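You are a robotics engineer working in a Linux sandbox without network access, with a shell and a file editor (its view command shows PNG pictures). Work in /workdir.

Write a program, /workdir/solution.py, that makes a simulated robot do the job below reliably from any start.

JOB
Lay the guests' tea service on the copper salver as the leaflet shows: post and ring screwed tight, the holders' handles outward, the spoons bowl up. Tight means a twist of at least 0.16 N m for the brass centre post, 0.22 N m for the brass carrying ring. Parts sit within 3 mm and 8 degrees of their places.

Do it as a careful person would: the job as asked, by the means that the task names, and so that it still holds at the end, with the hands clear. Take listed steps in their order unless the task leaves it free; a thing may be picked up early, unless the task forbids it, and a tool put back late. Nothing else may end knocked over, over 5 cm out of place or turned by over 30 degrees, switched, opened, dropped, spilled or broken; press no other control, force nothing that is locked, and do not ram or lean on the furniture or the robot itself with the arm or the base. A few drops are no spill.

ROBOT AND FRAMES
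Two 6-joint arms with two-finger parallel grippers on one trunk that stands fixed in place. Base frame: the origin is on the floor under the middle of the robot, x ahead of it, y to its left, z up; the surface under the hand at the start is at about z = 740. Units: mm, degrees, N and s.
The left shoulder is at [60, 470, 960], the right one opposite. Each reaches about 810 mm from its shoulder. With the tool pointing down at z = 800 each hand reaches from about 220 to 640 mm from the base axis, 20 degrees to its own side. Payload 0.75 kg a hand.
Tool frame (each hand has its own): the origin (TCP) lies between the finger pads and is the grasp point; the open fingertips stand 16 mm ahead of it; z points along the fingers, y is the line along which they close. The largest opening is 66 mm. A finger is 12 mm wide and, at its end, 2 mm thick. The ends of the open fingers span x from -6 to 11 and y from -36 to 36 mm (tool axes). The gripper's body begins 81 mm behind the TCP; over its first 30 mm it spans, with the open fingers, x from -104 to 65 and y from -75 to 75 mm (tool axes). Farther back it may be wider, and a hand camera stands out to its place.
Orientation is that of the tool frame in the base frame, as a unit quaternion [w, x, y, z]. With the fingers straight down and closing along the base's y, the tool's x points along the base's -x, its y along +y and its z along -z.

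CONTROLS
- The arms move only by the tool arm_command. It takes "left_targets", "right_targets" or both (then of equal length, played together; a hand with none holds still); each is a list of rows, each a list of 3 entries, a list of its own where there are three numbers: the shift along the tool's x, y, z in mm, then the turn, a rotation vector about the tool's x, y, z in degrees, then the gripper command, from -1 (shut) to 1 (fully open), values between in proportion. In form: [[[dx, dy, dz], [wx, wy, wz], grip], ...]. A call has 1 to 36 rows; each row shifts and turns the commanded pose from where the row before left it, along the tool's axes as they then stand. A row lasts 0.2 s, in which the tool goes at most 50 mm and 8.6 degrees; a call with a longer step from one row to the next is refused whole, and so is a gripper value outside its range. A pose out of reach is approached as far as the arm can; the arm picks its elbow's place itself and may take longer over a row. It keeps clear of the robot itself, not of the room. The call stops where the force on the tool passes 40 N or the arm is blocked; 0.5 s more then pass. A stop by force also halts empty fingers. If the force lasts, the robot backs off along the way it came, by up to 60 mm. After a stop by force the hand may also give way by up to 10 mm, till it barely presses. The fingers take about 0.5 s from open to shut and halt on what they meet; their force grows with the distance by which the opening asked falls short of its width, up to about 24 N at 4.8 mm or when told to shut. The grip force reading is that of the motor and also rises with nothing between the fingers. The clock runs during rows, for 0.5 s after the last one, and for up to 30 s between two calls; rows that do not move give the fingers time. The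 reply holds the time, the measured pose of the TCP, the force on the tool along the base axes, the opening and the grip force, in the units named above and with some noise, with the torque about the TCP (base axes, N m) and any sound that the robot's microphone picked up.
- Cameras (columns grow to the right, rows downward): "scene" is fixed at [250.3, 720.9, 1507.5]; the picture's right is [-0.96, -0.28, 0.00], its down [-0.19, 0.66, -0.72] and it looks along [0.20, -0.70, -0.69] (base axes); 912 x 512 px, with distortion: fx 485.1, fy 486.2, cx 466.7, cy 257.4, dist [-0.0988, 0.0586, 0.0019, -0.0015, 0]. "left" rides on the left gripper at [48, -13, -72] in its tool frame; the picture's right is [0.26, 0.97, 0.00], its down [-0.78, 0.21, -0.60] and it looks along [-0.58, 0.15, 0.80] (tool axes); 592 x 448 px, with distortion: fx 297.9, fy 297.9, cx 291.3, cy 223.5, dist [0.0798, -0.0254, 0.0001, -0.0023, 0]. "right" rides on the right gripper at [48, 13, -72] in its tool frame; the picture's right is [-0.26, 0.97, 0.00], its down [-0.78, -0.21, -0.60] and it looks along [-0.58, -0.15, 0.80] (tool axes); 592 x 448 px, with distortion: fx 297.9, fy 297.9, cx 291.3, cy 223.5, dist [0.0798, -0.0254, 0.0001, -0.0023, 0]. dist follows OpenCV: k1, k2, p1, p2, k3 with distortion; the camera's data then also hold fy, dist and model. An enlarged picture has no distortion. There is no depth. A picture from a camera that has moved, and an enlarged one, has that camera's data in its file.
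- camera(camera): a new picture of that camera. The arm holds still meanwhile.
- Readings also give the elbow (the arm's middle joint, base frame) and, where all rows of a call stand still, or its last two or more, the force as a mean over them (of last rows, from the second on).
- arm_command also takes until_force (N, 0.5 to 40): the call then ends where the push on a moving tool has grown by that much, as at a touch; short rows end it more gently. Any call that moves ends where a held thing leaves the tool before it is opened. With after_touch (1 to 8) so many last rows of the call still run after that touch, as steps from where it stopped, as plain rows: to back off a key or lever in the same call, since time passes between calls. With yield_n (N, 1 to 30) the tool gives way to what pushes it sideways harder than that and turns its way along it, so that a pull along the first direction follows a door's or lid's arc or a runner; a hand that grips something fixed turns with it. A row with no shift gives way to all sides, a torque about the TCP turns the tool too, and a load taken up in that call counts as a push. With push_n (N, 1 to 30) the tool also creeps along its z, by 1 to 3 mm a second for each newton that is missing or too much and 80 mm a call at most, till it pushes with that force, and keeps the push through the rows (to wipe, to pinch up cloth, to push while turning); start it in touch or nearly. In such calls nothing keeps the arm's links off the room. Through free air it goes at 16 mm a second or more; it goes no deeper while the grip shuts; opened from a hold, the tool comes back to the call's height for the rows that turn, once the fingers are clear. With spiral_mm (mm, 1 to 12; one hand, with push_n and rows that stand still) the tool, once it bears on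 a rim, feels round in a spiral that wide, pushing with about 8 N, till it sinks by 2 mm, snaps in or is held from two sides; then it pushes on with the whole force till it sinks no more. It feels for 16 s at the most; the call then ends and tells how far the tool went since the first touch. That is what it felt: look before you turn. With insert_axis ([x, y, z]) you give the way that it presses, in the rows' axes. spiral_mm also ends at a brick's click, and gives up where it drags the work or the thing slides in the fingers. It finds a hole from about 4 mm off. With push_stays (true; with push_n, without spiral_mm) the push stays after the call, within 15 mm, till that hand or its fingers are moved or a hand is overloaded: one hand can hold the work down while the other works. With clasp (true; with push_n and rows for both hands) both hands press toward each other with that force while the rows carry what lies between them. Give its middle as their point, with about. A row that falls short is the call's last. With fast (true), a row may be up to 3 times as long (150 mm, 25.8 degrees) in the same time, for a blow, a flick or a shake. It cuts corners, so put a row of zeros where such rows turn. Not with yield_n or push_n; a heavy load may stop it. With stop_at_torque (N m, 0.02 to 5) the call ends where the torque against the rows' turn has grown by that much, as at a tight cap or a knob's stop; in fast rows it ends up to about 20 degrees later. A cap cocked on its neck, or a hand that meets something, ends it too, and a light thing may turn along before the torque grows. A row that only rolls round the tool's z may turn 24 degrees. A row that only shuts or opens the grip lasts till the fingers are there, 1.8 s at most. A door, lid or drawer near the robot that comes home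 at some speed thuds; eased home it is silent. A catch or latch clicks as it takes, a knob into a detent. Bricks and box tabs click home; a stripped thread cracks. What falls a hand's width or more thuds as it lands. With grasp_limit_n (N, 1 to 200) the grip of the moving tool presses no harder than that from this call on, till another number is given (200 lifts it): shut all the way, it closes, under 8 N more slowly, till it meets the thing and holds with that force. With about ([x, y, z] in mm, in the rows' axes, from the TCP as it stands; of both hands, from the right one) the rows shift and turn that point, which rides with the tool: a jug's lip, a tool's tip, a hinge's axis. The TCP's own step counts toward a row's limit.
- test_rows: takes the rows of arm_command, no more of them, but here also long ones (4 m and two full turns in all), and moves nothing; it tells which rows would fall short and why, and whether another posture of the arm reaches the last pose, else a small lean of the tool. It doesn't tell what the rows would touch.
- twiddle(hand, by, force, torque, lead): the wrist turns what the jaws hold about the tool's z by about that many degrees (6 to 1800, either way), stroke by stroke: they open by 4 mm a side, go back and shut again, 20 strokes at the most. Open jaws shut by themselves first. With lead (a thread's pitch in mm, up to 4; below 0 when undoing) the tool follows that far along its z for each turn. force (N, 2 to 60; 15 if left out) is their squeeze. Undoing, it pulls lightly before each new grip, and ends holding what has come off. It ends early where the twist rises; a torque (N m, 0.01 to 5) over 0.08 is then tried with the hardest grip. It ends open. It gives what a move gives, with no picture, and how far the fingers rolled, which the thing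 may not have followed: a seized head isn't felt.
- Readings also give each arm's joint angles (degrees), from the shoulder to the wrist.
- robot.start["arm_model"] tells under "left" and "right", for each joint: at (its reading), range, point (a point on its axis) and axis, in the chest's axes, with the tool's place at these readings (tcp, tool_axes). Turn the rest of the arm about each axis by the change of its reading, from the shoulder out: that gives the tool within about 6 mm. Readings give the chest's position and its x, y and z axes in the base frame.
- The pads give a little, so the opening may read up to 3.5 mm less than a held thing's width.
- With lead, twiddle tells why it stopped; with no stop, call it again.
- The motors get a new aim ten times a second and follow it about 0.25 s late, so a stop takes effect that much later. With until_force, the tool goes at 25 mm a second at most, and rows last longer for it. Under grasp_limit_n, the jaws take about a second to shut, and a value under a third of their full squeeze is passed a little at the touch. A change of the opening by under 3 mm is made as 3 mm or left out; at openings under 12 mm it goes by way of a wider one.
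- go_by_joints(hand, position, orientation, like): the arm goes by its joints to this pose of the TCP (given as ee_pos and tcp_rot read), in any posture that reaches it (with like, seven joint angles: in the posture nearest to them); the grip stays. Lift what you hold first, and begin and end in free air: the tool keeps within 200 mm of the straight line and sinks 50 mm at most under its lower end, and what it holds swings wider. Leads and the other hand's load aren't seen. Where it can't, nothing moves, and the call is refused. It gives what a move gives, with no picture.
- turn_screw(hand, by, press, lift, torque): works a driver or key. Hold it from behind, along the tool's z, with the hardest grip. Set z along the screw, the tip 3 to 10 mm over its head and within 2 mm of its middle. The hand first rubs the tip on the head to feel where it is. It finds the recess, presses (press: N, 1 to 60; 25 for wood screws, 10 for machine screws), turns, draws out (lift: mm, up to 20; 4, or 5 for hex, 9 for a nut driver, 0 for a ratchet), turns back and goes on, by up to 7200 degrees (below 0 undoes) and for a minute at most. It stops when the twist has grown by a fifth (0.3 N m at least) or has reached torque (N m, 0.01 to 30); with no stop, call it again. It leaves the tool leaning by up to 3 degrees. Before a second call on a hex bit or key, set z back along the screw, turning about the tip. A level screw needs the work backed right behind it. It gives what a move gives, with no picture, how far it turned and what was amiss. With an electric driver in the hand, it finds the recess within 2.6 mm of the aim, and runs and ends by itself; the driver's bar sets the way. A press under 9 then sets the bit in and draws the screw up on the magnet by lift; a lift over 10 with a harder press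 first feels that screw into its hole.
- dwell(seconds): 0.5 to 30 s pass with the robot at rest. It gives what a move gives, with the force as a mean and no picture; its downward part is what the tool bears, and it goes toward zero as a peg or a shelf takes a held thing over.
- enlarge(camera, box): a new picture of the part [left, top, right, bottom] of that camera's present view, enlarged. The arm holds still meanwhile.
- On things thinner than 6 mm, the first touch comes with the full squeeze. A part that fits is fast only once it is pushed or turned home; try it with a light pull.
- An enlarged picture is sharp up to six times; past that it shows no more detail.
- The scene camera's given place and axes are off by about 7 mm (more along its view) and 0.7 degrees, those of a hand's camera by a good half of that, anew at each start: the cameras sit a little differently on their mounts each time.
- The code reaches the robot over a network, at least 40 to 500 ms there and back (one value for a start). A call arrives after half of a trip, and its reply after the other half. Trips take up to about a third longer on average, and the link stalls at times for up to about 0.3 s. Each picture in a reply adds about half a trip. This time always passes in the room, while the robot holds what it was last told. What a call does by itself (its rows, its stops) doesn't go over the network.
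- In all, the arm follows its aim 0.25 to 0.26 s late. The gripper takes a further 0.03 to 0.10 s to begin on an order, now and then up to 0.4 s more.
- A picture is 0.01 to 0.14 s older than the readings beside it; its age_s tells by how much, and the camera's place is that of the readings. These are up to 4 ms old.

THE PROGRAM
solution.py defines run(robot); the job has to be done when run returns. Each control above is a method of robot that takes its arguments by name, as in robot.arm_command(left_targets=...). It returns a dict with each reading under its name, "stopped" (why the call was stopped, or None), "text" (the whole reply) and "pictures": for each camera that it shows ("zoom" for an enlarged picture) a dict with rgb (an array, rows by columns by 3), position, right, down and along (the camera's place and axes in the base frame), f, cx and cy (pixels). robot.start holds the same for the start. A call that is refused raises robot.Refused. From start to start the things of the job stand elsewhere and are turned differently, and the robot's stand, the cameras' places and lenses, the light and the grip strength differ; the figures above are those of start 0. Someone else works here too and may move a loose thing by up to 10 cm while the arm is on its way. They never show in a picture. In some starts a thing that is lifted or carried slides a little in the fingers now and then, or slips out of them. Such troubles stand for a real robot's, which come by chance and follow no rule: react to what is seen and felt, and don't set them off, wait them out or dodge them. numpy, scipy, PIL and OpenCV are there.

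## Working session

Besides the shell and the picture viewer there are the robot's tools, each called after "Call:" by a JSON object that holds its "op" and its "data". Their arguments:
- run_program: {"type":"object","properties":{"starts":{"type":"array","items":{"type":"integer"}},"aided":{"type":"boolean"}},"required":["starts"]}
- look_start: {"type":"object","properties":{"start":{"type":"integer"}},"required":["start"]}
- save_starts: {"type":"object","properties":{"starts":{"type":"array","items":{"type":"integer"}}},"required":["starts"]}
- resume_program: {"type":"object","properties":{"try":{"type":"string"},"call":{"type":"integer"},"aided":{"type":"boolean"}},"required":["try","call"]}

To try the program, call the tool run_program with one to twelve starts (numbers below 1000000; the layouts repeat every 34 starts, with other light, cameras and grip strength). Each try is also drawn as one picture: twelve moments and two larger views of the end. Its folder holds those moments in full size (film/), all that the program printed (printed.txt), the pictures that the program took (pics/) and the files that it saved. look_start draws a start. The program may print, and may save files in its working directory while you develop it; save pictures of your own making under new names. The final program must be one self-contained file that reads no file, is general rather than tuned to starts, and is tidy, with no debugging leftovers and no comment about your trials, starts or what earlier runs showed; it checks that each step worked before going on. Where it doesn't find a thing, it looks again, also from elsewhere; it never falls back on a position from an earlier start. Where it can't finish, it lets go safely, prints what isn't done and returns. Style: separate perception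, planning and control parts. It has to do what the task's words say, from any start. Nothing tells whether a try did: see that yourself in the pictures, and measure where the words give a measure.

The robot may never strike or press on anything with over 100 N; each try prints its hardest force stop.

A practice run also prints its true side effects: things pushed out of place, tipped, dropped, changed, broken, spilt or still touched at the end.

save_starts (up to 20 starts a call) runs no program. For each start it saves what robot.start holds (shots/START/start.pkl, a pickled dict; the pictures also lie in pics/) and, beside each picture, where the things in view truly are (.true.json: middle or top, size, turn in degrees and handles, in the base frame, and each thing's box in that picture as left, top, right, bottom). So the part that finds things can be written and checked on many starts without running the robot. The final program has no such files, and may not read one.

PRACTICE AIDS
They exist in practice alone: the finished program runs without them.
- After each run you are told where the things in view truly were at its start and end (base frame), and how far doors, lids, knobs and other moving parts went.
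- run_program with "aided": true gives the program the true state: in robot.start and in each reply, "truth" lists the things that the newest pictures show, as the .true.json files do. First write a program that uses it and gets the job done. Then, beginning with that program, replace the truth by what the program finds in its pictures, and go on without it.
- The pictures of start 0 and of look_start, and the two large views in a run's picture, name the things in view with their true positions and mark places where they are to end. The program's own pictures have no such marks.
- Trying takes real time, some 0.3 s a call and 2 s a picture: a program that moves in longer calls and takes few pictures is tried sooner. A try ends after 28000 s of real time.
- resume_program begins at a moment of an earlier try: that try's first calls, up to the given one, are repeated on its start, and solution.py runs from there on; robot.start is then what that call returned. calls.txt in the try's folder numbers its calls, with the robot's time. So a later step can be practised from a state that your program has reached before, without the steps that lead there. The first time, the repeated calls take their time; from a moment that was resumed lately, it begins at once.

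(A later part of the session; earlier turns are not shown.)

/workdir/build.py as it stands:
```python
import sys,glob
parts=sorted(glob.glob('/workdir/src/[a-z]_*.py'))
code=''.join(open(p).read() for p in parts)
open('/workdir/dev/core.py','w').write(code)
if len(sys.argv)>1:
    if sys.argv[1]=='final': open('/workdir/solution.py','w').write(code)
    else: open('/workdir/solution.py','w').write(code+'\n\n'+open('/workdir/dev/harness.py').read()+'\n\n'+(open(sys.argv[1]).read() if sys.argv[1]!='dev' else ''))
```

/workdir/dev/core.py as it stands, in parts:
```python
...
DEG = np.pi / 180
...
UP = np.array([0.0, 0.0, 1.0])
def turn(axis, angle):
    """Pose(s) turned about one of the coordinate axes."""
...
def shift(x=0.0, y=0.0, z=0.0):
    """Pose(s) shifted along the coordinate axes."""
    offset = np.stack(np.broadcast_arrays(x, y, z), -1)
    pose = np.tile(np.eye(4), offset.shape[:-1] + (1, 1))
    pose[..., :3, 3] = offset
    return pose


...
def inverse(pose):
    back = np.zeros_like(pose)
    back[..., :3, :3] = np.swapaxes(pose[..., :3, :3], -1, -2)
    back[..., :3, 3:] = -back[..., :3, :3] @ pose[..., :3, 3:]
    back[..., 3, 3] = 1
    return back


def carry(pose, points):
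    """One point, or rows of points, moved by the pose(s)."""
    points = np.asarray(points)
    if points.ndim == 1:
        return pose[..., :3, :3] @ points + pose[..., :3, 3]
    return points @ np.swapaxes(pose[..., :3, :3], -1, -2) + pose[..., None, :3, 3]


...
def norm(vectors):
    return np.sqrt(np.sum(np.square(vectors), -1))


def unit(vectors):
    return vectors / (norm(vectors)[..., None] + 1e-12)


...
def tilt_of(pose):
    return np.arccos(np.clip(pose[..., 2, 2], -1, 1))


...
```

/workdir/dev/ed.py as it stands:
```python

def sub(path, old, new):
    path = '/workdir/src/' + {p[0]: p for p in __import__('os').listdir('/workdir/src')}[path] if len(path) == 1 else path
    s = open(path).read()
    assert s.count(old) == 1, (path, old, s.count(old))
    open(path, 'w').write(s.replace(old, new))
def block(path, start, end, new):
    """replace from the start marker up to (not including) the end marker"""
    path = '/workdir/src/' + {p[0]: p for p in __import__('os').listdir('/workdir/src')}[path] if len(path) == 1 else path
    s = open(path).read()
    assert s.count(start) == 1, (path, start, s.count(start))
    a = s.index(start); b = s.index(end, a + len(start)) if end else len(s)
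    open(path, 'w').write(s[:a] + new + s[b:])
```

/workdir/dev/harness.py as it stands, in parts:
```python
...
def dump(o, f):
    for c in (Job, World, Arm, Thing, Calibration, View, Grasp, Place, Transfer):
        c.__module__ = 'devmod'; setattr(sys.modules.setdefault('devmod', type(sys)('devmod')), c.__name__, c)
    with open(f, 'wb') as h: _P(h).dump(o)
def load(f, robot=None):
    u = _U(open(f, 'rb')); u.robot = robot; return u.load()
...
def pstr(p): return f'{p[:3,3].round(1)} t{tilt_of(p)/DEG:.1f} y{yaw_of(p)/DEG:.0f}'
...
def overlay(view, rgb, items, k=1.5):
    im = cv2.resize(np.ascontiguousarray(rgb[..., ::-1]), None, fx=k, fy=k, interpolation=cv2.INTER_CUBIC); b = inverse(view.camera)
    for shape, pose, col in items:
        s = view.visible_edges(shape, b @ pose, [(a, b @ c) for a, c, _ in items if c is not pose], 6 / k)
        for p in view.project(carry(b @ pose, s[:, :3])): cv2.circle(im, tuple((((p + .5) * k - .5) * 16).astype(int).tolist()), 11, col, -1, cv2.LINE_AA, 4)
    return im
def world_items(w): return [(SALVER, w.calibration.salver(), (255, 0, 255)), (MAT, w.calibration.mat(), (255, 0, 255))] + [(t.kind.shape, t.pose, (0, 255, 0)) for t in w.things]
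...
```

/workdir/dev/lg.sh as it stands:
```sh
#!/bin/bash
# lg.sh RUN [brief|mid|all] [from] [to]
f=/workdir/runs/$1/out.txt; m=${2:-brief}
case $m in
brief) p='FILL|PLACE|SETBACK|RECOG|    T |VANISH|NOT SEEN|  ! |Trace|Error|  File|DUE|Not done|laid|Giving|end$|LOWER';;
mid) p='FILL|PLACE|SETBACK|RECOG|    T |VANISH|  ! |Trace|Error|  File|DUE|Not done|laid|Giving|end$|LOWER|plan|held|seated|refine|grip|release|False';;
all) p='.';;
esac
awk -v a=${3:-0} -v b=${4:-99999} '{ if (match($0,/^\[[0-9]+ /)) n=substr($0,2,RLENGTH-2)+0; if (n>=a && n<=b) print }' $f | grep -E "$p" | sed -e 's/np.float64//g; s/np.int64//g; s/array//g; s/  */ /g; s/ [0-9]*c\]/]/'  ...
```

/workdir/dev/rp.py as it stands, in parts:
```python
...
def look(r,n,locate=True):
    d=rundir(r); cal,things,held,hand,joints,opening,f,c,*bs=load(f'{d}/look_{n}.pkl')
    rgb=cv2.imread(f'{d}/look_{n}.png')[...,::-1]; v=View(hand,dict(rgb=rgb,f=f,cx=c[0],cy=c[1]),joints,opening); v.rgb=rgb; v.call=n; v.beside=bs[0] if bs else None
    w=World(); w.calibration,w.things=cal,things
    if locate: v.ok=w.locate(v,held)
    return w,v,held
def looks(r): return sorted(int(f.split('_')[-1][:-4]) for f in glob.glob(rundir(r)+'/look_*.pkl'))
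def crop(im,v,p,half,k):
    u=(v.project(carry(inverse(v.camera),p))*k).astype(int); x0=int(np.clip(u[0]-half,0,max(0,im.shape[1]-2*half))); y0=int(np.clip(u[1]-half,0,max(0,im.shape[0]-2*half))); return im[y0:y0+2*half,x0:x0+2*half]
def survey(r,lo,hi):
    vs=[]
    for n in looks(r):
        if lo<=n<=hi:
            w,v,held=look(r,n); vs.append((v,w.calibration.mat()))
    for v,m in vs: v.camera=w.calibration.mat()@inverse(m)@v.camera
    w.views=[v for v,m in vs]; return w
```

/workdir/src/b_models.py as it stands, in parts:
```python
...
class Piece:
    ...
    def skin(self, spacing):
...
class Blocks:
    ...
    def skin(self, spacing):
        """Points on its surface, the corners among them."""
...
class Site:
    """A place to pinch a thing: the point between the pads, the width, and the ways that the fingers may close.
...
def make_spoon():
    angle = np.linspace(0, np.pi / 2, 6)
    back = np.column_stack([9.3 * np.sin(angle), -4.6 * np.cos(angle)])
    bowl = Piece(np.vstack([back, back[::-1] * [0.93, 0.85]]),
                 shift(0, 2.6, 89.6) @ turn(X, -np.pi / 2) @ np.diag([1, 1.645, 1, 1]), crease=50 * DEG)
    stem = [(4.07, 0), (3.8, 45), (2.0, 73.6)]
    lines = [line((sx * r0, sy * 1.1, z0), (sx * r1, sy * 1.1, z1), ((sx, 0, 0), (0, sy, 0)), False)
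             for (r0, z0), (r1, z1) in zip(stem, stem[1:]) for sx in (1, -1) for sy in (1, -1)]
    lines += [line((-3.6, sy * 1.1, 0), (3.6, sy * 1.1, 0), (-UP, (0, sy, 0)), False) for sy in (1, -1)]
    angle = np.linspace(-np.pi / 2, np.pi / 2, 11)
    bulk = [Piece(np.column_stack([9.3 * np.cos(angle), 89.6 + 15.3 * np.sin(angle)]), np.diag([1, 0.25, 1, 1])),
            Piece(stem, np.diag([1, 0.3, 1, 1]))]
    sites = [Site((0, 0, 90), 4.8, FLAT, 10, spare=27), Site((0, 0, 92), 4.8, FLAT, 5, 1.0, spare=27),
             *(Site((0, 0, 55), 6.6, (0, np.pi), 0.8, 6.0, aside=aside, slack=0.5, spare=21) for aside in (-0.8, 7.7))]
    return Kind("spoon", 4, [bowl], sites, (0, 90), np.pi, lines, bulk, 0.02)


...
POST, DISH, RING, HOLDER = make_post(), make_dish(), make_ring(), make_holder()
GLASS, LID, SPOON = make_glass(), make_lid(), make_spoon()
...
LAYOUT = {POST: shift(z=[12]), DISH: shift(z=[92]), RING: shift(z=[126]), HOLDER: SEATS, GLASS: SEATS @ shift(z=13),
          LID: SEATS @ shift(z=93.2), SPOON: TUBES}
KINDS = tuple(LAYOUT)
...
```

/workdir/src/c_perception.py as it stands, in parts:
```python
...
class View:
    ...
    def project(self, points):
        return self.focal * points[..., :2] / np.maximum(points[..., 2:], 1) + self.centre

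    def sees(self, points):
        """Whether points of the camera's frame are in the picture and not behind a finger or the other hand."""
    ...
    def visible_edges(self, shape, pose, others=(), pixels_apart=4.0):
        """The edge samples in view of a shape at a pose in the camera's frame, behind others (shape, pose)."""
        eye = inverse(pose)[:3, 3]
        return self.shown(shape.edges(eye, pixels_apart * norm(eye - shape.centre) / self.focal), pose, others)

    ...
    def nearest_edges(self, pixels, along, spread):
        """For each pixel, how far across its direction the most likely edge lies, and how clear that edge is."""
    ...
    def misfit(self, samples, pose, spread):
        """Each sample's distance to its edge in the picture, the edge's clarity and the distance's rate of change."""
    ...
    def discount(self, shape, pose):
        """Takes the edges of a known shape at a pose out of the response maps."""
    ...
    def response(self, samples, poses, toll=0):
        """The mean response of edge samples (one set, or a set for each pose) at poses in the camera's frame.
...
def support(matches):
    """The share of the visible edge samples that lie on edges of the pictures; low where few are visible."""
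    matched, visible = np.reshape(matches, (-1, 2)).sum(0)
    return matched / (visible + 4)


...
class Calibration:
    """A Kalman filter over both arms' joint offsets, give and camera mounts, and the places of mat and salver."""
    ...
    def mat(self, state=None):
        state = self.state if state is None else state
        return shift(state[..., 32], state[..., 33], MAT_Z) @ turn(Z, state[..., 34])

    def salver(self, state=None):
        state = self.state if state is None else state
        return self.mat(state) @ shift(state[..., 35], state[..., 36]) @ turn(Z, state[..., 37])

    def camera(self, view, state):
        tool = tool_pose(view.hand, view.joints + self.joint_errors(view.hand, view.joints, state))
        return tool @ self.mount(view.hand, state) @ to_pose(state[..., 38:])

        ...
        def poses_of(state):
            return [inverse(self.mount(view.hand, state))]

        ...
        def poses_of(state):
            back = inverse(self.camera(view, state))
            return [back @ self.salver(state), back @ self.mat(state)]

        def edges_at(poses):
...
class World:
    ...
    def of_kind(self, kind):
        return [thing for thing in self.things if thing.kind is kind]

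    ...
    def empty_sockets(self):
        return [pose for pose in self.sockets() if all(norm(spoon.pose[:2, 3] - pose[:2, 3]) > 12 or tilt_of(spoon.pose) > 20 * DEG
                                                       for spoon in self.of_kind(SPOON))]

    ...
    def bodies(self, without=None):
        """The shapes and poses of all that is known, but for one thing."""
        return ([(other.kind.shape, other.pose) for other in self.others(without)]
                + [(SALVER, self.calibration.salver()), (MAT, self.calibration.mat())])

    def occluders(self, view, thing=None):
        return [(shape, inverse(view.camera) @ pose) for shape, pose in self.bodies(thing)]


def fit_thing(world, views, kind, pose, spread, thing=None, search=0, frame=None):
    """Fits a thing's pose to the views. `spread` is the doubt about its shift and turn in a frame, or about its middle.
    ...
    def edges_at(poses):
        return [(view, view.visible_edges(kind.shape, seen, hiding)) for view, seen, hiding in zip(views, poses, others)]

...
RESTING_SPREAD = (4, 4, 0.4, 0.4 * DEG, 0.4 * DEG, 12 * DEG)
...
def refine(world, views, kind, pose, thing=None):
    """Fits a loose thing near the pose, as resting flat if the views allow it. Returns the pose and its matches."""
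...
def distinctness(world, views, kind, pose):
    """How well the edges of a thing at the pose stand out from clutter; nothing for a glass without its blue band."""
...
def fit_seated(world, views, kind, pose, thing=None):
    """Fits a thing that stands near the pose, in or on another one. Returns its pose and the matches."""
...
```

```bash
cd /workdir/dev; cat > _e.py <<'E'
from ed import *
sub('b','''*(Site((0, 0, 55), 6.6, (0, np.pi), 0.8, 6.0, aside=aside, slack=0.5, spare=21) for aside in (-0.8, 7.7))]''','''*(Site((0, 0, 55), 7.2, (0, np.pi), 0.8, 6.0, aside=aside, spare=20) for aside in (-0.8, 7.7))]''')
E
python3 _e.py; cd ..; python3 build.py; cd dev; cat > t51.py <<'E'
# presence dataset
from rp import *
import pickle
rng=np.random.default_rng(1); out=[]
def feats(w,v,shape,pose,th,occ=None):
    seen=inverse(v.camera)@pose; s=v.visible_edges(shape,seen,w.occluders(v,th) if occ is None else occ)
    if len(s)<4: return None
    d,c,_=v.misfit(s,seen,1.0); d2,c2,_=v.misfit(s,seen,1.6)
    pts=carry(seen,s[:,:3]); z=pts[:,2]; tang=s[:,3:6]@seen[:3,:3].T; along=unit(tang[:,:2]-pts[:,:2]/pts[:,2:]*tang[:,2:]); ac=np.c_[along[:,1],-along[:,0]]; px=v.project(pts)
    ch=[v.nearest_edges(px+k*ac,along,1.0) for k in (-5,5)]
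    return dict(w=s[:,6],d=d,c=c,d2=d2,c2=c2,z=z,f=v.focal,ch=ch,resp=v.response(s,seen[None])[0],tang=along,px=px)
for run in sys.argv[1:]:
    run='032_start'+run; L=looks(run)
    for n in L[6::3]:
        w,v,h=look(run,n)
        if not v.ok or h: continue
        def vis(kind,pose):
            p=inverse(v.camera)@pose; return norm(p[:3,3])<380 and v.sees(carry(p,kind.skin[::10])).mean()>.45
        ths=[t for t in w.things if vis(t.kind,t.pose)]; ths.sort(key=lambda t:norm(t.middle-v.camera[:3,3])-150*(t.kind in (SPOON,RING,POST,DISH)))
        for t in ths[:3]:
            seated=t.place is not None or t.kind is SPOON and tilt_of(t.pose)<.4
            pose,m=(fit_seated if seated else refine)(w,[v],t.kind,t.pose,t)
            out.append((run,n,t.kind.name,1,seated,support(m),feats(w,v,t.kind.shape,pose,t),pose))
            if not seated:
                a=rng.uniform(0,7); p=shift(70*np.cos(a),70*np.sin(a))@t.pose
                if vis(t.kind,p) and all(norm(carry(p,t.kind.shape.centre)-o.middle)>45 for o in w.things):
                    pose,m=refine(w,[v],t.kind,p,None)
                    out.append((run,n,t.kind.name,0,False,support(m),feats(w,v,t.kind.shape,pose,None),pose))
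        seats=[(SPOON,s) for s in w.empty_sockets()]+[(k,p) for k in KINDS[:-1] for i,p in enumerate(w.calibration.salver()@LAYOUT[k]) if all(norm(t.pose[:3,3]-p[:3,3])>20 for t in w.of_kind(k))]
        seats=[s for s in seats if vis(*s)]
        for i in rng.permutation(len(seats))[:3]:
            k,p=seats[i]; pose,m=fit_seated(w,[v],k,p)
            out.append((run,n,k.name,0,True,support(m),feats(w,v,k.shape,pose,None),pose))
    print(run,len(out),flush=True)
pickle.dump(out,open(f'pres_{sys.argv[1]}.pkl','wb'))
E
export OMP_NUM_THREADS=1 OPENBLAS_NUM_THREADS=1; time (python3 t51.py 40 41 > /tmp/a.txt 2>&1 & python3 t51.py 42 43 44 > /tmp/b.txt 2>&1; wait); cat /tmp/a.txt /tmp/b.txt
```

```text
032_start40 227
032_start41 408
032_start42 203
032_start43 415
032_start44 605
real	2m31.612s
user	3m42.471s
sys	0m4.564s
```

```bash
cd /workdir/dev; cat > t52.py <<'E'
from rp import *
import pickle
D=[d for f in ('40','42') for d in pickle.load(open(f'pres_{f}.pkl','rb')) if d[6] is not None]
def F(f,mode):
    w=f['w']; n=w.sum(); tol=np.maximum(1,0.5*f['f']/f['z'])
    m1=w@(f['c']*(abs(f['d'])<1)); ma=w@(f['c2']*(abs(f['d2'])<tol)); ch=np.mean([w@(c*(abs(d)<1)) for d,c in f['ch']])
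    tight=w@(f['c']*np.exp(-.5*(f['d']/.6)**2))
    return dict(s1=m1/(n+4),s1_12=m1/(n+12),sa=ma/(n+12),ex=(m1-.5*ch)/(n+12),resp=f['resp']*n/(n+12),mix=(m1+f['resp']*n)/(n+12),mixa=(ma+f['resp']*n)/(n+12),tight=tight/(n+12))[mode]
from scipy.stats import mannwhitneyu
for nmin in (25,):
  for mode in ('s1','s1_12','sa','ex','resp','mix','mixa','tight'):
    row=[]
    for k in ('holder','glass','lid','spoon','ring','dish','post'):
        p=[F(d[6],mode) for d in D if d[2]==k and d[3] and d[6]['w'].sum()>nmin]; q=[F(d[6],mode) for d in D if d[2]==k and not d[3] and d[6]['w'].sum()>nmin]
        if mode=='s1': print(k,len(p),len(q),end='; ')
        row.append(f"{k} {np.percentile(p,5):.2f}/{np.median(p):.2f} vs {np.median(q) if q else 0:.2f}/{np.percentile(q,95) if q else 0:.2f}")
    p=[F(d[6],mode) for d in D if d[3] and d[6]['w'].sum()>nmin]; q=[F(d[6],mode) for d in D if not d[3] and d[6]['w'].sum()>nmin]
    print('\n' if mode=='s1' else '',mode,'AUC',round(mannwhitneyu(p,q).statistic/len(p)/len(q),4),' | '.join(row))
E
python3 t52.py
```

```text
holder 80 69; glass 70 82; lid 66 87; spoon 114 138; ring 58 14; dish 74 9; post 59 3; 
 s1 AUC 0.9758 holder 0.58/0.72 vs 0.28/0.42 | glass 0.60/0.74 vs 0.20/0.34 | lid 0.61/0.78 vs 0.20/0.60 | spoon 0.49/0.70 vs 0.35/0.69 | ring 0.62/0.77 vs 0.20/0.33 | dish 0.53/0.75 vs 0.17/0.26 | post 0.58/0.74 vs 0.28/0.40
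 s1_12 AUC 0.9795 holder 0.54/0.70 vs 0.27/0.39 | glass 0.51/0.68 vs 0.20/0.32 | lid 0.57/0.73 vs 0.19/0.57 | spoon 0.43/0.62 vs 0.31/0.62 | ring 0.57/0.73 vs 0.18/0.30 | dish 0.50/0.72 vs 0.17/0.25 | post 0.50/0.69 vs 0.25/0.38
 sa AUC 0.9799 holder 0.54/0.71 vs 0.26/0.39 | glass 0.54/0.71 vs 0.19/0.34 | lid 0.57/0.75 vs 0.20/0.60 | spoon 0.44/0.65 vs 0.31/0.62 | ring 0.57/0.77 vs 0.22/0.46 | dish 0.49/0.72 vs 0.25/0.35 | post 0.50/0.70 vs 0.25/0.40
 ex AUC 0.976 holder 0.40/0.53 vs 0.17/0.29 | glass 0.43/0.59 vs 0.12/0.21 | lid 0.49/0.63 vs 0.12/0.45 | spoon 0.33/0.53 vs 0.22/0.54 | ring 0.44/0.59 vs 0.12/0.22 | dish 0.41/0.62 vs 0.10/0.16 | post 0.39/0.58 vs 0.17/0.25
 resp AUC 0.9793 holder 0.32/0.51 vs 0.09/0.24 | glass 0.35/0.45 vs -0.01/0.12 | lid 0.33/0.46 vs -0.00/0.30 | spoon 0.18/0.35 vs 0.05/0.38 | ring 0.29/0.41 vs -0.04/0.04 | dish 0.31/0.52 vs -0.01/0.03 | post 0.19/0.33 vs -0.03/0.05
 mix AUC 0.9846 holder 0.94/1.20 vs 0.36/0.60 | glass 0.91/1.13 vs 0.16/0.43 | lid 0.98/1.17 vs 0.18/0.86 | spoon 0.65/0.96 vs 0.37/0.91 | ring 0.91/1.12 vs 0.13/0.32 | dish 0.91/1.22 vs 0.12/0.28 | post 0.71/1.02 vs 0.22/0.43
 mixa AUC 0.9845 holder 0.93/1.21 vs 0.35/0.60 | glass 0.91/1.17 vs 0.17/0.43 | lid 0.98/1.18 vs 0.18/0.90 | spoon 0.70/0.97 vs 0.36/0.90 | ring 0.90/1.16 vs 0.19/0.49 | dish 0.91/1.23 vs 0.16/0.37 | post 0.71/1.02 vs 0.22/0.45
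 tight AUC 0.9755 holder 0.43/0.56 vs 0.21/0.30 | glass 0.43/0.57 vs 0.15/0.25 | lid 0.45/0.58 vs 0.15/0.50 | spoon 0.35/0.53 vs 0.25/0.49 | ring 0.45/0.59 vs 0.15/0.24 | dish 0.40/0.57 vs 0.13/0.20 | post 0.39/0.54 vs 0.18/0.31
```

```bash
cd /workdir/dev; cat > t53.py <<'E'
exec(open('t52.py').read().split('from scipy')[0])
D=[d for d in D if d[6]['w'].sum()>15]
f=lambda d:f"{d[0][-2:]}:{d[1]} {d[2]} {'S' if d[4] else 'L'} mix {F(d[6],'mix'):.2f} s{F(d[6],'s1'):.2f} r{d[6]['resp']:.2f} n{d[6]['w'].sum():.0f} z{np.median(d[6]['z']):.0f} {d[7][:3,3].round()} t{tilt_of(d[7])/DEG:.0f}"
for d in sorted((d for d in D if not d[3]),key=lambda d:-F(d[6],'mix'))[:34]: print('NEG',f(d))
for d in sorted((d for d in D if d[3] and d[6]['w'].sum()>30),key=lambda d:F(d[6],'mix'))[:20]: print('POS',f(d))
E
python3 t53.py
```

```text
NEG 42:999 spoon S mix 1.19 s0.82 r0.50 n84 z137 [632. -60. 752.] t8
NEG 42:1134 spoon S mix 1.17 s0.78 r0.54 n69 z213 [ 631. -145.  752.] t5
NEG 42:1146 spoon S mix 1.14 s0.81 r0.46 n79 z185 [633. -60. 752.] t8
NEG 42:1140 spoon S mix 1.08 s0.78 r0.49 n53 z260 [ 631. -145.  752.] t5
NEG 43:726 lid S mix 1.06 s0.69 r0.51 n73 z181 [465.  47. 847.] t3
NEG 41:32 spoon S mix 1.03 s0.69 r0.48 n66 z165 [583. -53. 752.] t4
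NEG 43:35 spoon S mix 1.01 s0.71 r0.48 n53 z259 [ 627. -110.  752.] t4
NEG 41:714 lid S mix 0.99 s0.66 r0.38 n179 z107 [361. 119. 845.] t1
NEG 42:622 lid S mix 0.96 s0.66 r0.36 n165 z104 [572. 115. 844.] t5
NEG 42:34 spoon S mix 0.92 s0.64 r0.51 n36 z191 [631. -60. 752.] t4
NEG 43:643 lid S mix 0.92 s0.69 r0.28 n143 z117 [465.  47. 845.] t1
NEG 42:1117 spoon S mix 0.90 s0.66 r0.39 n56 z270 [632. -61. 752.] t7
NEG 41:38 spoon S mix 0.90 s0.69 r0.34 n63 z231 [582. -12. 752.] t3
NEG 41:633 lid S mix 0.90 s0.64 r0.32 n150 z107 [521. 119. 845.] t1
NEG 42:1125 spoon S mix 0.87 s0.71 r0.29 n57 z154 [ 631. -103.  752.] t5
NEG 44:38 spoon S mix 0.87 s0.58 r0.43 n59 z228 [631. -68. 752.] t4
NEG 42:250 holder S mix 0.85 s0.70 r0.20 n153 z225 [487.  34. 753.] t8
NEG 41:1099 spoon S mix 0.85 s0.67 r0.36 n40 z296 [374.  54. 756.] t6
NEG 43:35 spoon S mix 0.82 s0.58 r0.39 n51 z253 [629. -26. 752.] t4
NEG 43:1014 spoon S mix 0.82 s0.52 r0.51 n35 z337 [391. 193. 756.] t10
NEG 44:32 spoon S mix 0.80 s0.56 r0.44 n38 z261 [ 629. -153.  752.] t4
NEG 41:38 spoon S mix 0.79 s0.67 r0.26 n49 z227 [583. -54. 752.] t4
NEG 43:884 spoon S mix 0.78 s0.59 r0.34 n45 z283 [526. 197. 756.] t3
NEG 44:983 spoon S mix 0.78 s0.52 r0.42 n43 z306 [403.  18. 756.] t4
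NEG 40:35 spoon S mix 0.77 s0.64 r0.35 n32 z241 [ 634. -138.  752.] t4
NEG 44:44 spoon S mix 0.77 s0.68 r0.32 n28 z240 [631. -69. 752.] t3
NEG 44:707 lid S mix 0.77 s0.49 r0.31 n231 z112 [463. 166. 844.] t4
NEG 42:948 spoon S mix 0.76 s0.61 r0.33 n35 z291 [631. -60. 752.] t4
NEG 42:983 spoon S mix 0.75 s0.52 r0.30 n106 z152 [632. -60. 752.] t6
NEG 41:131 holder L mix 0.74 s0.50 r0.29 n139 z275 [346. 339. 748.] t41
NEG 40:955 lid S mix 0.73 s0.46 r0.31 n204 z103 [490.  42. 845.] t2
NEG 42:711 lid S mix 0.71 s0.43 r0.32 n215 z101 [410. 118. 847.] t2
NEG 44:630 lid S mix 0.71 s0.51 r0.23 n196 z101 [471.   7. 845.] t2
NEG 40:891 lid S mix 0.70 s0.52 r0.23 n111 z105 [570. 118. 843.] t4
POS 42:1140 spoon S mix 0.32 s0.41 r-0.03 n31 z204 [556.  49. 756.] t3
POS 40:609 post S mix 0.37 s0.34 r0.12 n34 z163 [488. 117. 766.] t5
POS 40:470 ring S mix 0.44 s0.37 r0.10 n115 z148 [489. 120. 875.] t2
POS 42:1125 spoon S mix 0.46 s0.36 r0.22 n32 z152 [555.  49. 756.] t4
POS 44:1087 spoon S mix 0.61 s0.39 r0.30 n67 z157 [537.  24. 756.] t4
POS 40:378 spoon S mix 0.61 s0.50 r0.26 n37 z250 [ 632. -139.  752.] t5
POS 42:1047 spoon S mix 0.65 s0.52 r0.19 n85 z160 [419.  53. 756.] t4
POS 42:1057 spoon S mix 0.65 s0.47 r0.25 n89 z130 [425.  49. 756.] t1
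POS 42:972 spoon S mix 0.69 s0.62 r0.22 n38 z154 [ 630. -102.  752.] t3
POS 43:1014 post S mix 0.70 s0.59 r0.20 n67 z283 [459. 130. 765.] t2
POS 40:955 spoon S mix 0.70 s0.51 r0.28 n66 z236 [630. -14. 752.] t5
POS 43:884 post S mix 0.70 s0.58 r0.23 n54 z269 [460. 128. 767.] t4
POS 44:259 post S mix 0.71 s0.64 r0.16 n69 z332 [460.  90. 765.] t1
POS 42:1250 post S mix 0.71 s0.58 r0.32 n33 z113 [492. 118. 762.] t7
POS 42:1250 spoon S mix 0.72 s0.55 r0.28 n57 z200 [422.  49. 756.] t1
POS 40:351 post S mix 0.73 s0.54 r0.28 n75 z171 [486. 118. 761.] t1
POS 44:1161 spoon S mix 0.73 s0.72 r0.11 n61 z206 [397. 150. 756.] t1
POS 40:479 post S mix 0.76 s0.59 r0.30 n50 z238 [483. 122. 762.] t2
POS 41:1123 spoon S mix 0.77 s0.55 r0.41 n39 z193 [374.  54. 756.] t2
POS 43:1093 holder S mix 0.78 s0.57 r0.30 n75 z217 [463.  47. 756.] t0
```

```bash
cd /workdir/dev; W=200 ./lg.sh 032_start40 mid 0 470 | grep -E "ring" | grep -v "to be had" | sed -e 's/moved \[[^]]*\]//' | cut -c1-150 | awk '{ for(i=1;i<=NF;i++) if($i=="sup" && $(i+1)<0.4) next; print }' | head -24; cat > t54.py <<'E'
from rp import *
ims=[]
for run,n,p,k in [('032_start42',999,[632,-60,752],SPOON),('032_start42',1146,[632,-60,752],SPOON),('032_start42',983,[632,-60,752],SPOON),('032_start42',34,[632,-60,752],SPOON)]:
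    w,v,h=look(run,n); pose,m=fit_seated(w,[v],k,shift(*p)); print(pstr(pose),support(m),(inverse(w.calibration.mat())@pose)[:3,3],(inverse(w.calibration.mat())@pose)[:3,2],pose[:3,1])
    im=overlay(v,v.rgb,world_items(w)[:2]+[(k.shape,pose,(0,255,0))],2.5); ims.append(crop(im,v,carry(pose,50*UP),280,2.5))
cv2.imwrite('/workdir/v/m.png',cv2.resize(np.hstack(ims),None,fx=.7,fy=.7,interpolation=cv2.INTER_AREA))
E
python3 t54.py
```

```text
[45 114s] refine ring [480.8 -79.1 751.9] t0.2 y87  sup 0.46 [[33.0, 78.0], [38.0, 82.0], [50.0, 101.0]]
[45 114s] RECOGNISE [-200. -445.] [262. 485.] False 18 views; missing ['ring'] 
[84 240s] refine ring [480.9 -77.6 752.3] t0.1 y87  sup 0.44 [[44.0, 84.0], [41.0, 101.0], [51.0, 124.0]]
[84 240s] RECOGNISE [-200. -445.] [262. 485.] False 32 views; missing ['ring']
[116 351s] refine ring [481.1 -78.3 752.3] t0.1 y87  sup 0.44 [[45.0, 84.0], [41.0, 101.0], [53.0, 124.0]]
[116 351s] RECOGNISE [-200. -445.] [262. 485.] True 44 views; missing ['ring']
[369 820s] refine ring [481.3 -79.9 752.3] t0.0 y91  sup 0.43 [[36.0, 86.0], [43.0, 94.0], [43.0, 95.0]]
[369 820s] RECOGNISE [-200. -445.] [262. 485.] False 15 views; missing ['ring']
[399 922s] refine ring [481.6 -80. 752.2] t0.1 y89  sup 0.44 [[37.0, 73.0], [41.0, 94.0], [41.0, 95.0]]
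[399 922s] RECOGNISE [-200. -445.] [262. 485.] False 27 views; missing ['ring']
[428 1020s] refine ring [481.6 -79.7 752.2] t0.1 y87  sup 0.45 [[39.0, 74.0], [45.0, 92.0], [36.0, 95.0]]
[428 1020s] RECOGNISE [-200. -445.] [262. 485.] True 39 views; missing ['ring']
[428 1020s] FILL ring 0
[428 1020s] refine ring [481.7 -80. 752.2] t0.1 y90  sup 0.45 [[38.0, 73.0], [42.0, 94.0], [41.0, 95.0]]
[428 1020s] RECOGNISE [-200. -445.] [262. 485.] False 39 views; missing ['ring']
[428 1020s] refine ring [481.7 -80. 752.2] t0.1 y90  sup 0.45 [[38.0, 73.0], [42.0, 94.0], [41.0, 95.0]]
[428 1020s] RECOGNISE [-200. -445.] [262. 485.] False 39 views; missing ['ring']
[428 1020s] refine ring [481.7 -80. 752.2] t0.1 y90  sup 0.45 [[38.0, 73.0], [42.0, 94.0], [41.0, 95.0]]
[428 1020s] RECOGNISE [-200. -445.] [262. 485.] True 39 views; missing ['ring']
[428 1020s] FILL ring 0
[428 1020s] refine ring [481.7 -80. 752.2] t0.1 y90  sup 0.45 [[38.0, 73.0], [42.0, 94.0], [41.0, 95.0]]
[428 1020s] RECOGNISE [-200. -445.] [262. 485.] False 39 views; missing ['ring']
[428 1020s] refine ring [481.7 -80. 752.2] t0.1 y90  sup 0.45 [[38.0, 73.0], [42.0, 94.0], [41.0, 95.0]]
[428 1020s] RECOGNISE [-200. -445.] [262. 485.] False 39 views; missing ['ring']
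[629.5 -59.9 751.9] t6.8 y-76 0.6295052100445183 [ 143.15 -176.94   -0.08] [-0.09 -0.07  0.99] [0.97 0.24 0.11]
[632.8 -60.4 752. ] t8.3 y82 0.8005736498947603 [ 146.9  -176.91    0.01] [-0.14 -0.01  0.99] [-0.98  0.14 -0.14]
[631.8 -59.9 752. ] t6.0 y-117 0.5267798934920548 [ 145.44 -177.     -0.01] [-0.1   0.04  0.99] [ 0.88 -0.46  0.1 ]
[631.4 -59.8 752. ] t4.1 y88 0.6606938126610546 [ 144.7  -176.81   -0.03] [-0.07 -0.    1.  ] [-1.    0.03 -0.07]
```

View /workdir/v/m.png

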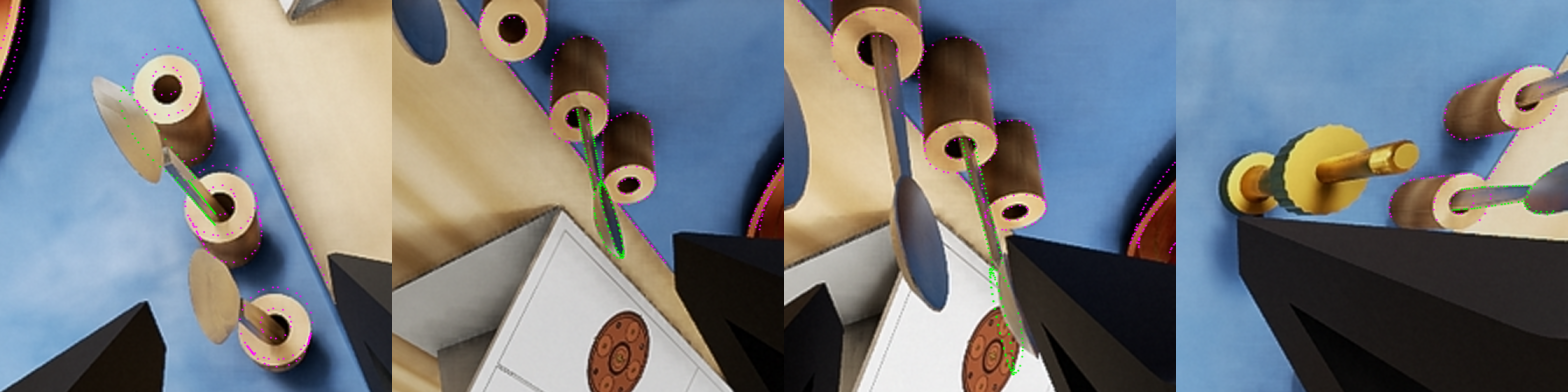

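```bash
cd /workdir/dev; cat > t55.py <<'E'
from rp import *
exec(open('t51.py').read().split("for run in sys")[0].split('out=[]')[1])
w=survey('032_start40',0,45); pose=shift(480.8,-79.1,751.9)@turn(Z,87*DEG)
for view,(shape,p) in itertools.product(w.views,w.bodies()): view.discount(shape,p)
p2,m=refine(w,w.views,RING,pose); print(pstr(p2),support(m),distinctness(w,w.views,RING,p2))
ims=[]
for v in w.views:
    s=inverse(v.camera)@pose
    if v.sees(carry(s,RING.skin[::10])).mean()>.8 and norm(s[:3,3])<380:
        p,m=fit_thing(w,[v],RING,p2,RESTING_SPREAD); f=feats(w,v,RING.shape,p,None)
        print(v.call,v.hand,round(norm(s[:3,3])),pstr(p),round(support(m),2),round(f['resp'],2),'clar',f['c'].mean().round(2),'med|d|',np.median(abs(f['d2'])).round(2),distinctness(w,[v],RING,p).round(2))
        ims.append(crop(overlay(v,v.rgb,[(RING.shape,p,(0,255,0))],4),v,carry(p,25*UP),170,4))
cv2.imwrite('/workdir/v/m.png',np.hstack(ims[:5]))
E
python3 t55.py
```

```text
[481.  -79.1 751.9] t0.2 y87 0.44955394377235236 0.38214783846417566
35 right 258 [481.  -79.1 751.8] t0.3 y85 0.45 0.38 clar 0.89 med|d| 1.04 0.37
37 right 319 [480.6 -78.8 751.9] t0.2 y85 0.42 0.33 clar 0.91 med|d| 1.0 0.35
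43 right 265 [481.3 -77.5 751.8] t0.2 y86 0.51 0.42 clar 0.91 med|d| 0.64 0.4
```

View /workdir/v/m.png

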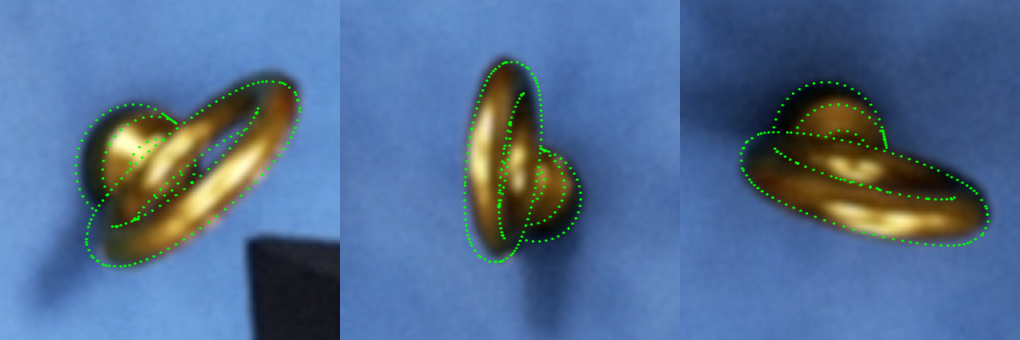

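```bash
cd /workdir/dev; cat > t56.py <<'E'
from rp import *
orig=Calibration.fit_view
def fv(self,view,poses_of,edges_at,pushed):
    r=orig(self,view,poses_of,edges_at,pushed); ps=poses_of(r[0]); e=edges_at(ps)
    rs=[view.response(s,p[None])[0] if len(s) else 0 for (_,s),p in zip(e,ps)]
    print('   ',pushed,r[2].round().tolist(),'sup',round(support(r[2][0]),2),round(support(r[2][1]),2),'resp',np.round(rs,2),r[0][32:38]/[1,1,DEG,1,1,DEG],'view',r[0][38:]/[1,1,1,DEG,DEG,DEG]); return r
Calibration.fit_view=fv
ims=[]
for a in sys.argv[1:]:
    s,n=a.split(':'); print(a); w,v,h=look('032_start'+s,int(n)); print('  ok',v.ok)
    ims.append(overlay(v,v.rgb,world_items(w),1))
cv2.imwrite('/workdir/v/m.png',np.hstack(ims))
E
python3 t56.py 45:19 44:253 40:1209; ./lg.sh 032_start45 all | head -20 | cut -c1-150
```

```text
45:19
    0 [[165.0, 413.0], [116.0, 152.0]] sup 0.4 0.75 resp [0.57 0.53] [486.5  168.82  -0.11  -0.09  -0.06  -0.04] view [-0.3  -0.09 -0.41 -0.04 -0.12  0.02]
    8 [[195.0, 412.0], [118.0, 152.0]] sup 0.47 0.75 resp [0.57 0.52] [486.75 169.06  -0.1   -0.15  -0.74   0.3 ] view [-0.56 -0.2   0.44  0.02 -0.13  0.06]
    25 [[194.0, 412.0], [118.0, 152.0]] sup 0.47 0.75 resp [0.57 0.52] [486.76 169.07  -0.1   -0.11  -0.75   0.3 ] view [-0.55 -0.2   0.41  0.02 -0.14  0.06]
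    55 [[196.0, 413.0], [118.0, 152.0]] sup 0.47 0.75 resp [0.57 0.52] [486.75 169.07  -0.1   -0.07  -0.74   0.29] view [-0.56 -0.21  0.49  0.03 -0.13  0.06]
  ok False
44:253
    0 [[243.0, 615.0], [43.0, 60.0]] sup 0.39 0.67 resp [0.52 0.59] [485.67  66.84  -0.09 -25.18  19.55   2.54] view [ 0.64 -0.26  0.39  0.05  0.    0.11]
    8 [[296.0, 623.0], [56.0, 61.0]] sup 0.47 0.86 resp [0.55 0.57] [485.67  66.87  -0.09 -26.33  21.39   3.07] view [ 0.54 -0.16  1.03 -0.02  0.02  0.1 ]
    25 [[294.0, 623.0], [56.0, 61.0]] sup 0.47 0.86 resp [0.55 0.57] [485.67  66.87  -0.09 -26.29  21.41   3.08] view [ 0.52 -0.17  1.02 -0.02  0.02  0.1 ]
    55 [[294.0, 625.0], [56.0, 61.0]] sup 0.47 0.86 resp [0.55 0.57] [485.68  66.88  -0.09 -26.16  21.26   3.22] view [ 0.42 -0.12  0.99 -0.01  0.04  0.09]
  ok False
40:1209
    0 [[128.0, 363.0], [36.0, 39.0]] sup 0.35 0.85 resp [0.41 0.65] [485.87 121.07   0.15   2.43  -0.71  -0.48] view [ 0.2   0.3   0.06 -0.11  0.02  0.03]
    8 [[153.0, 361.0], [36.0, 39.0]] sup 0.42 0.85 resp [0.46 0.65] [485.88 121.08   0.15   3.62   1.27  -0.35] view [-0.05  0.28  0.4  -0.06 -0.03  0.03]
    25 [[155.0, 360.0], [36.0, 39.0]] sup 0.43 0.85 resp [0.46 0.67] [485.88 121.08   0.15   3.77   1.37  -0.33] view [-0.05  0.21  0.27 -0.05 -0.06  0.04]
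    55 [[157.0, 362.0], [36.0, 39.0]] sup 0.43 0.85 resp [0.46 0.67] [485.88 121.09   0.15   3.56   1.39  -0.5 ] view [-0.05  0.28  0.47 -0.03 -0.09  0.04]
  ok False
[5 8s] locate left True mat [492.42 164.05 -1.83 -0.25 -0.05 0.03] trim [ 0. -0. 0.01 0. -0. -0. ] tool [ 264. 170. 1010.]
[7 12s] locate left True mat [489.23 170.58 0. -0.37 -0.21 0.02] trim [-0.13 -0.08 0.16 0.04 -0.01 -0. ] tool [ 259. 277. 1009.]
[9 16s] locate left True mat [488.61 169.43 0.03 -0.35 -0.37 -0.06] trim [-0.47 -0.44 -0.12 0.01 -0.01 0.04] tool [527. 274. 941.]
[11 20s] locate left True mat [488.7 169.33 0.15 -0.33 -0.39 -0.07] trim [-0.32 -0.6 0.34 0.1 0.05 0.01] tool [399. 417. 917.]
[14 25s] locate left True mat [487.04 168.18 -0.1 -0.22 -0.04 -0.04] trim [-0.5 0.4 -0.23 -0.04 -0.09 -0.04] tool [456. 101. 927.]
[17 32s] locate left True mat [486.74 168.86 -0.09 -0.19 -0.1 -0.04] trim [ 0.34 -0.61 -0.02 0.1 0.03 -0.01] tool [481. 497. 942.]
[19 37s] locate left False mat [486.74 168.86 -0.09 -0.19 -0.1 -0.04] trim [0. 0. 0. 0. 0. 0.] tool [570. 121. 919.]
[19 37s] SETBACK the salver isn't where it was
Giving up: the salver isn't where it was.
[22 45s] locate left True mat [487.48 168.32 -0.03 -0.29 -0.13 -0.03] trim [-0.06 -0.02 -0.22 0.01 -0.05 -0. ] tool [ 289. 218. 1052.]
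Not done: 1 x post, 1 x dish, 1 x ring, 4 x holder, 4 x glass, 4 x lid, 4 x spoon
[23 50s] end
```

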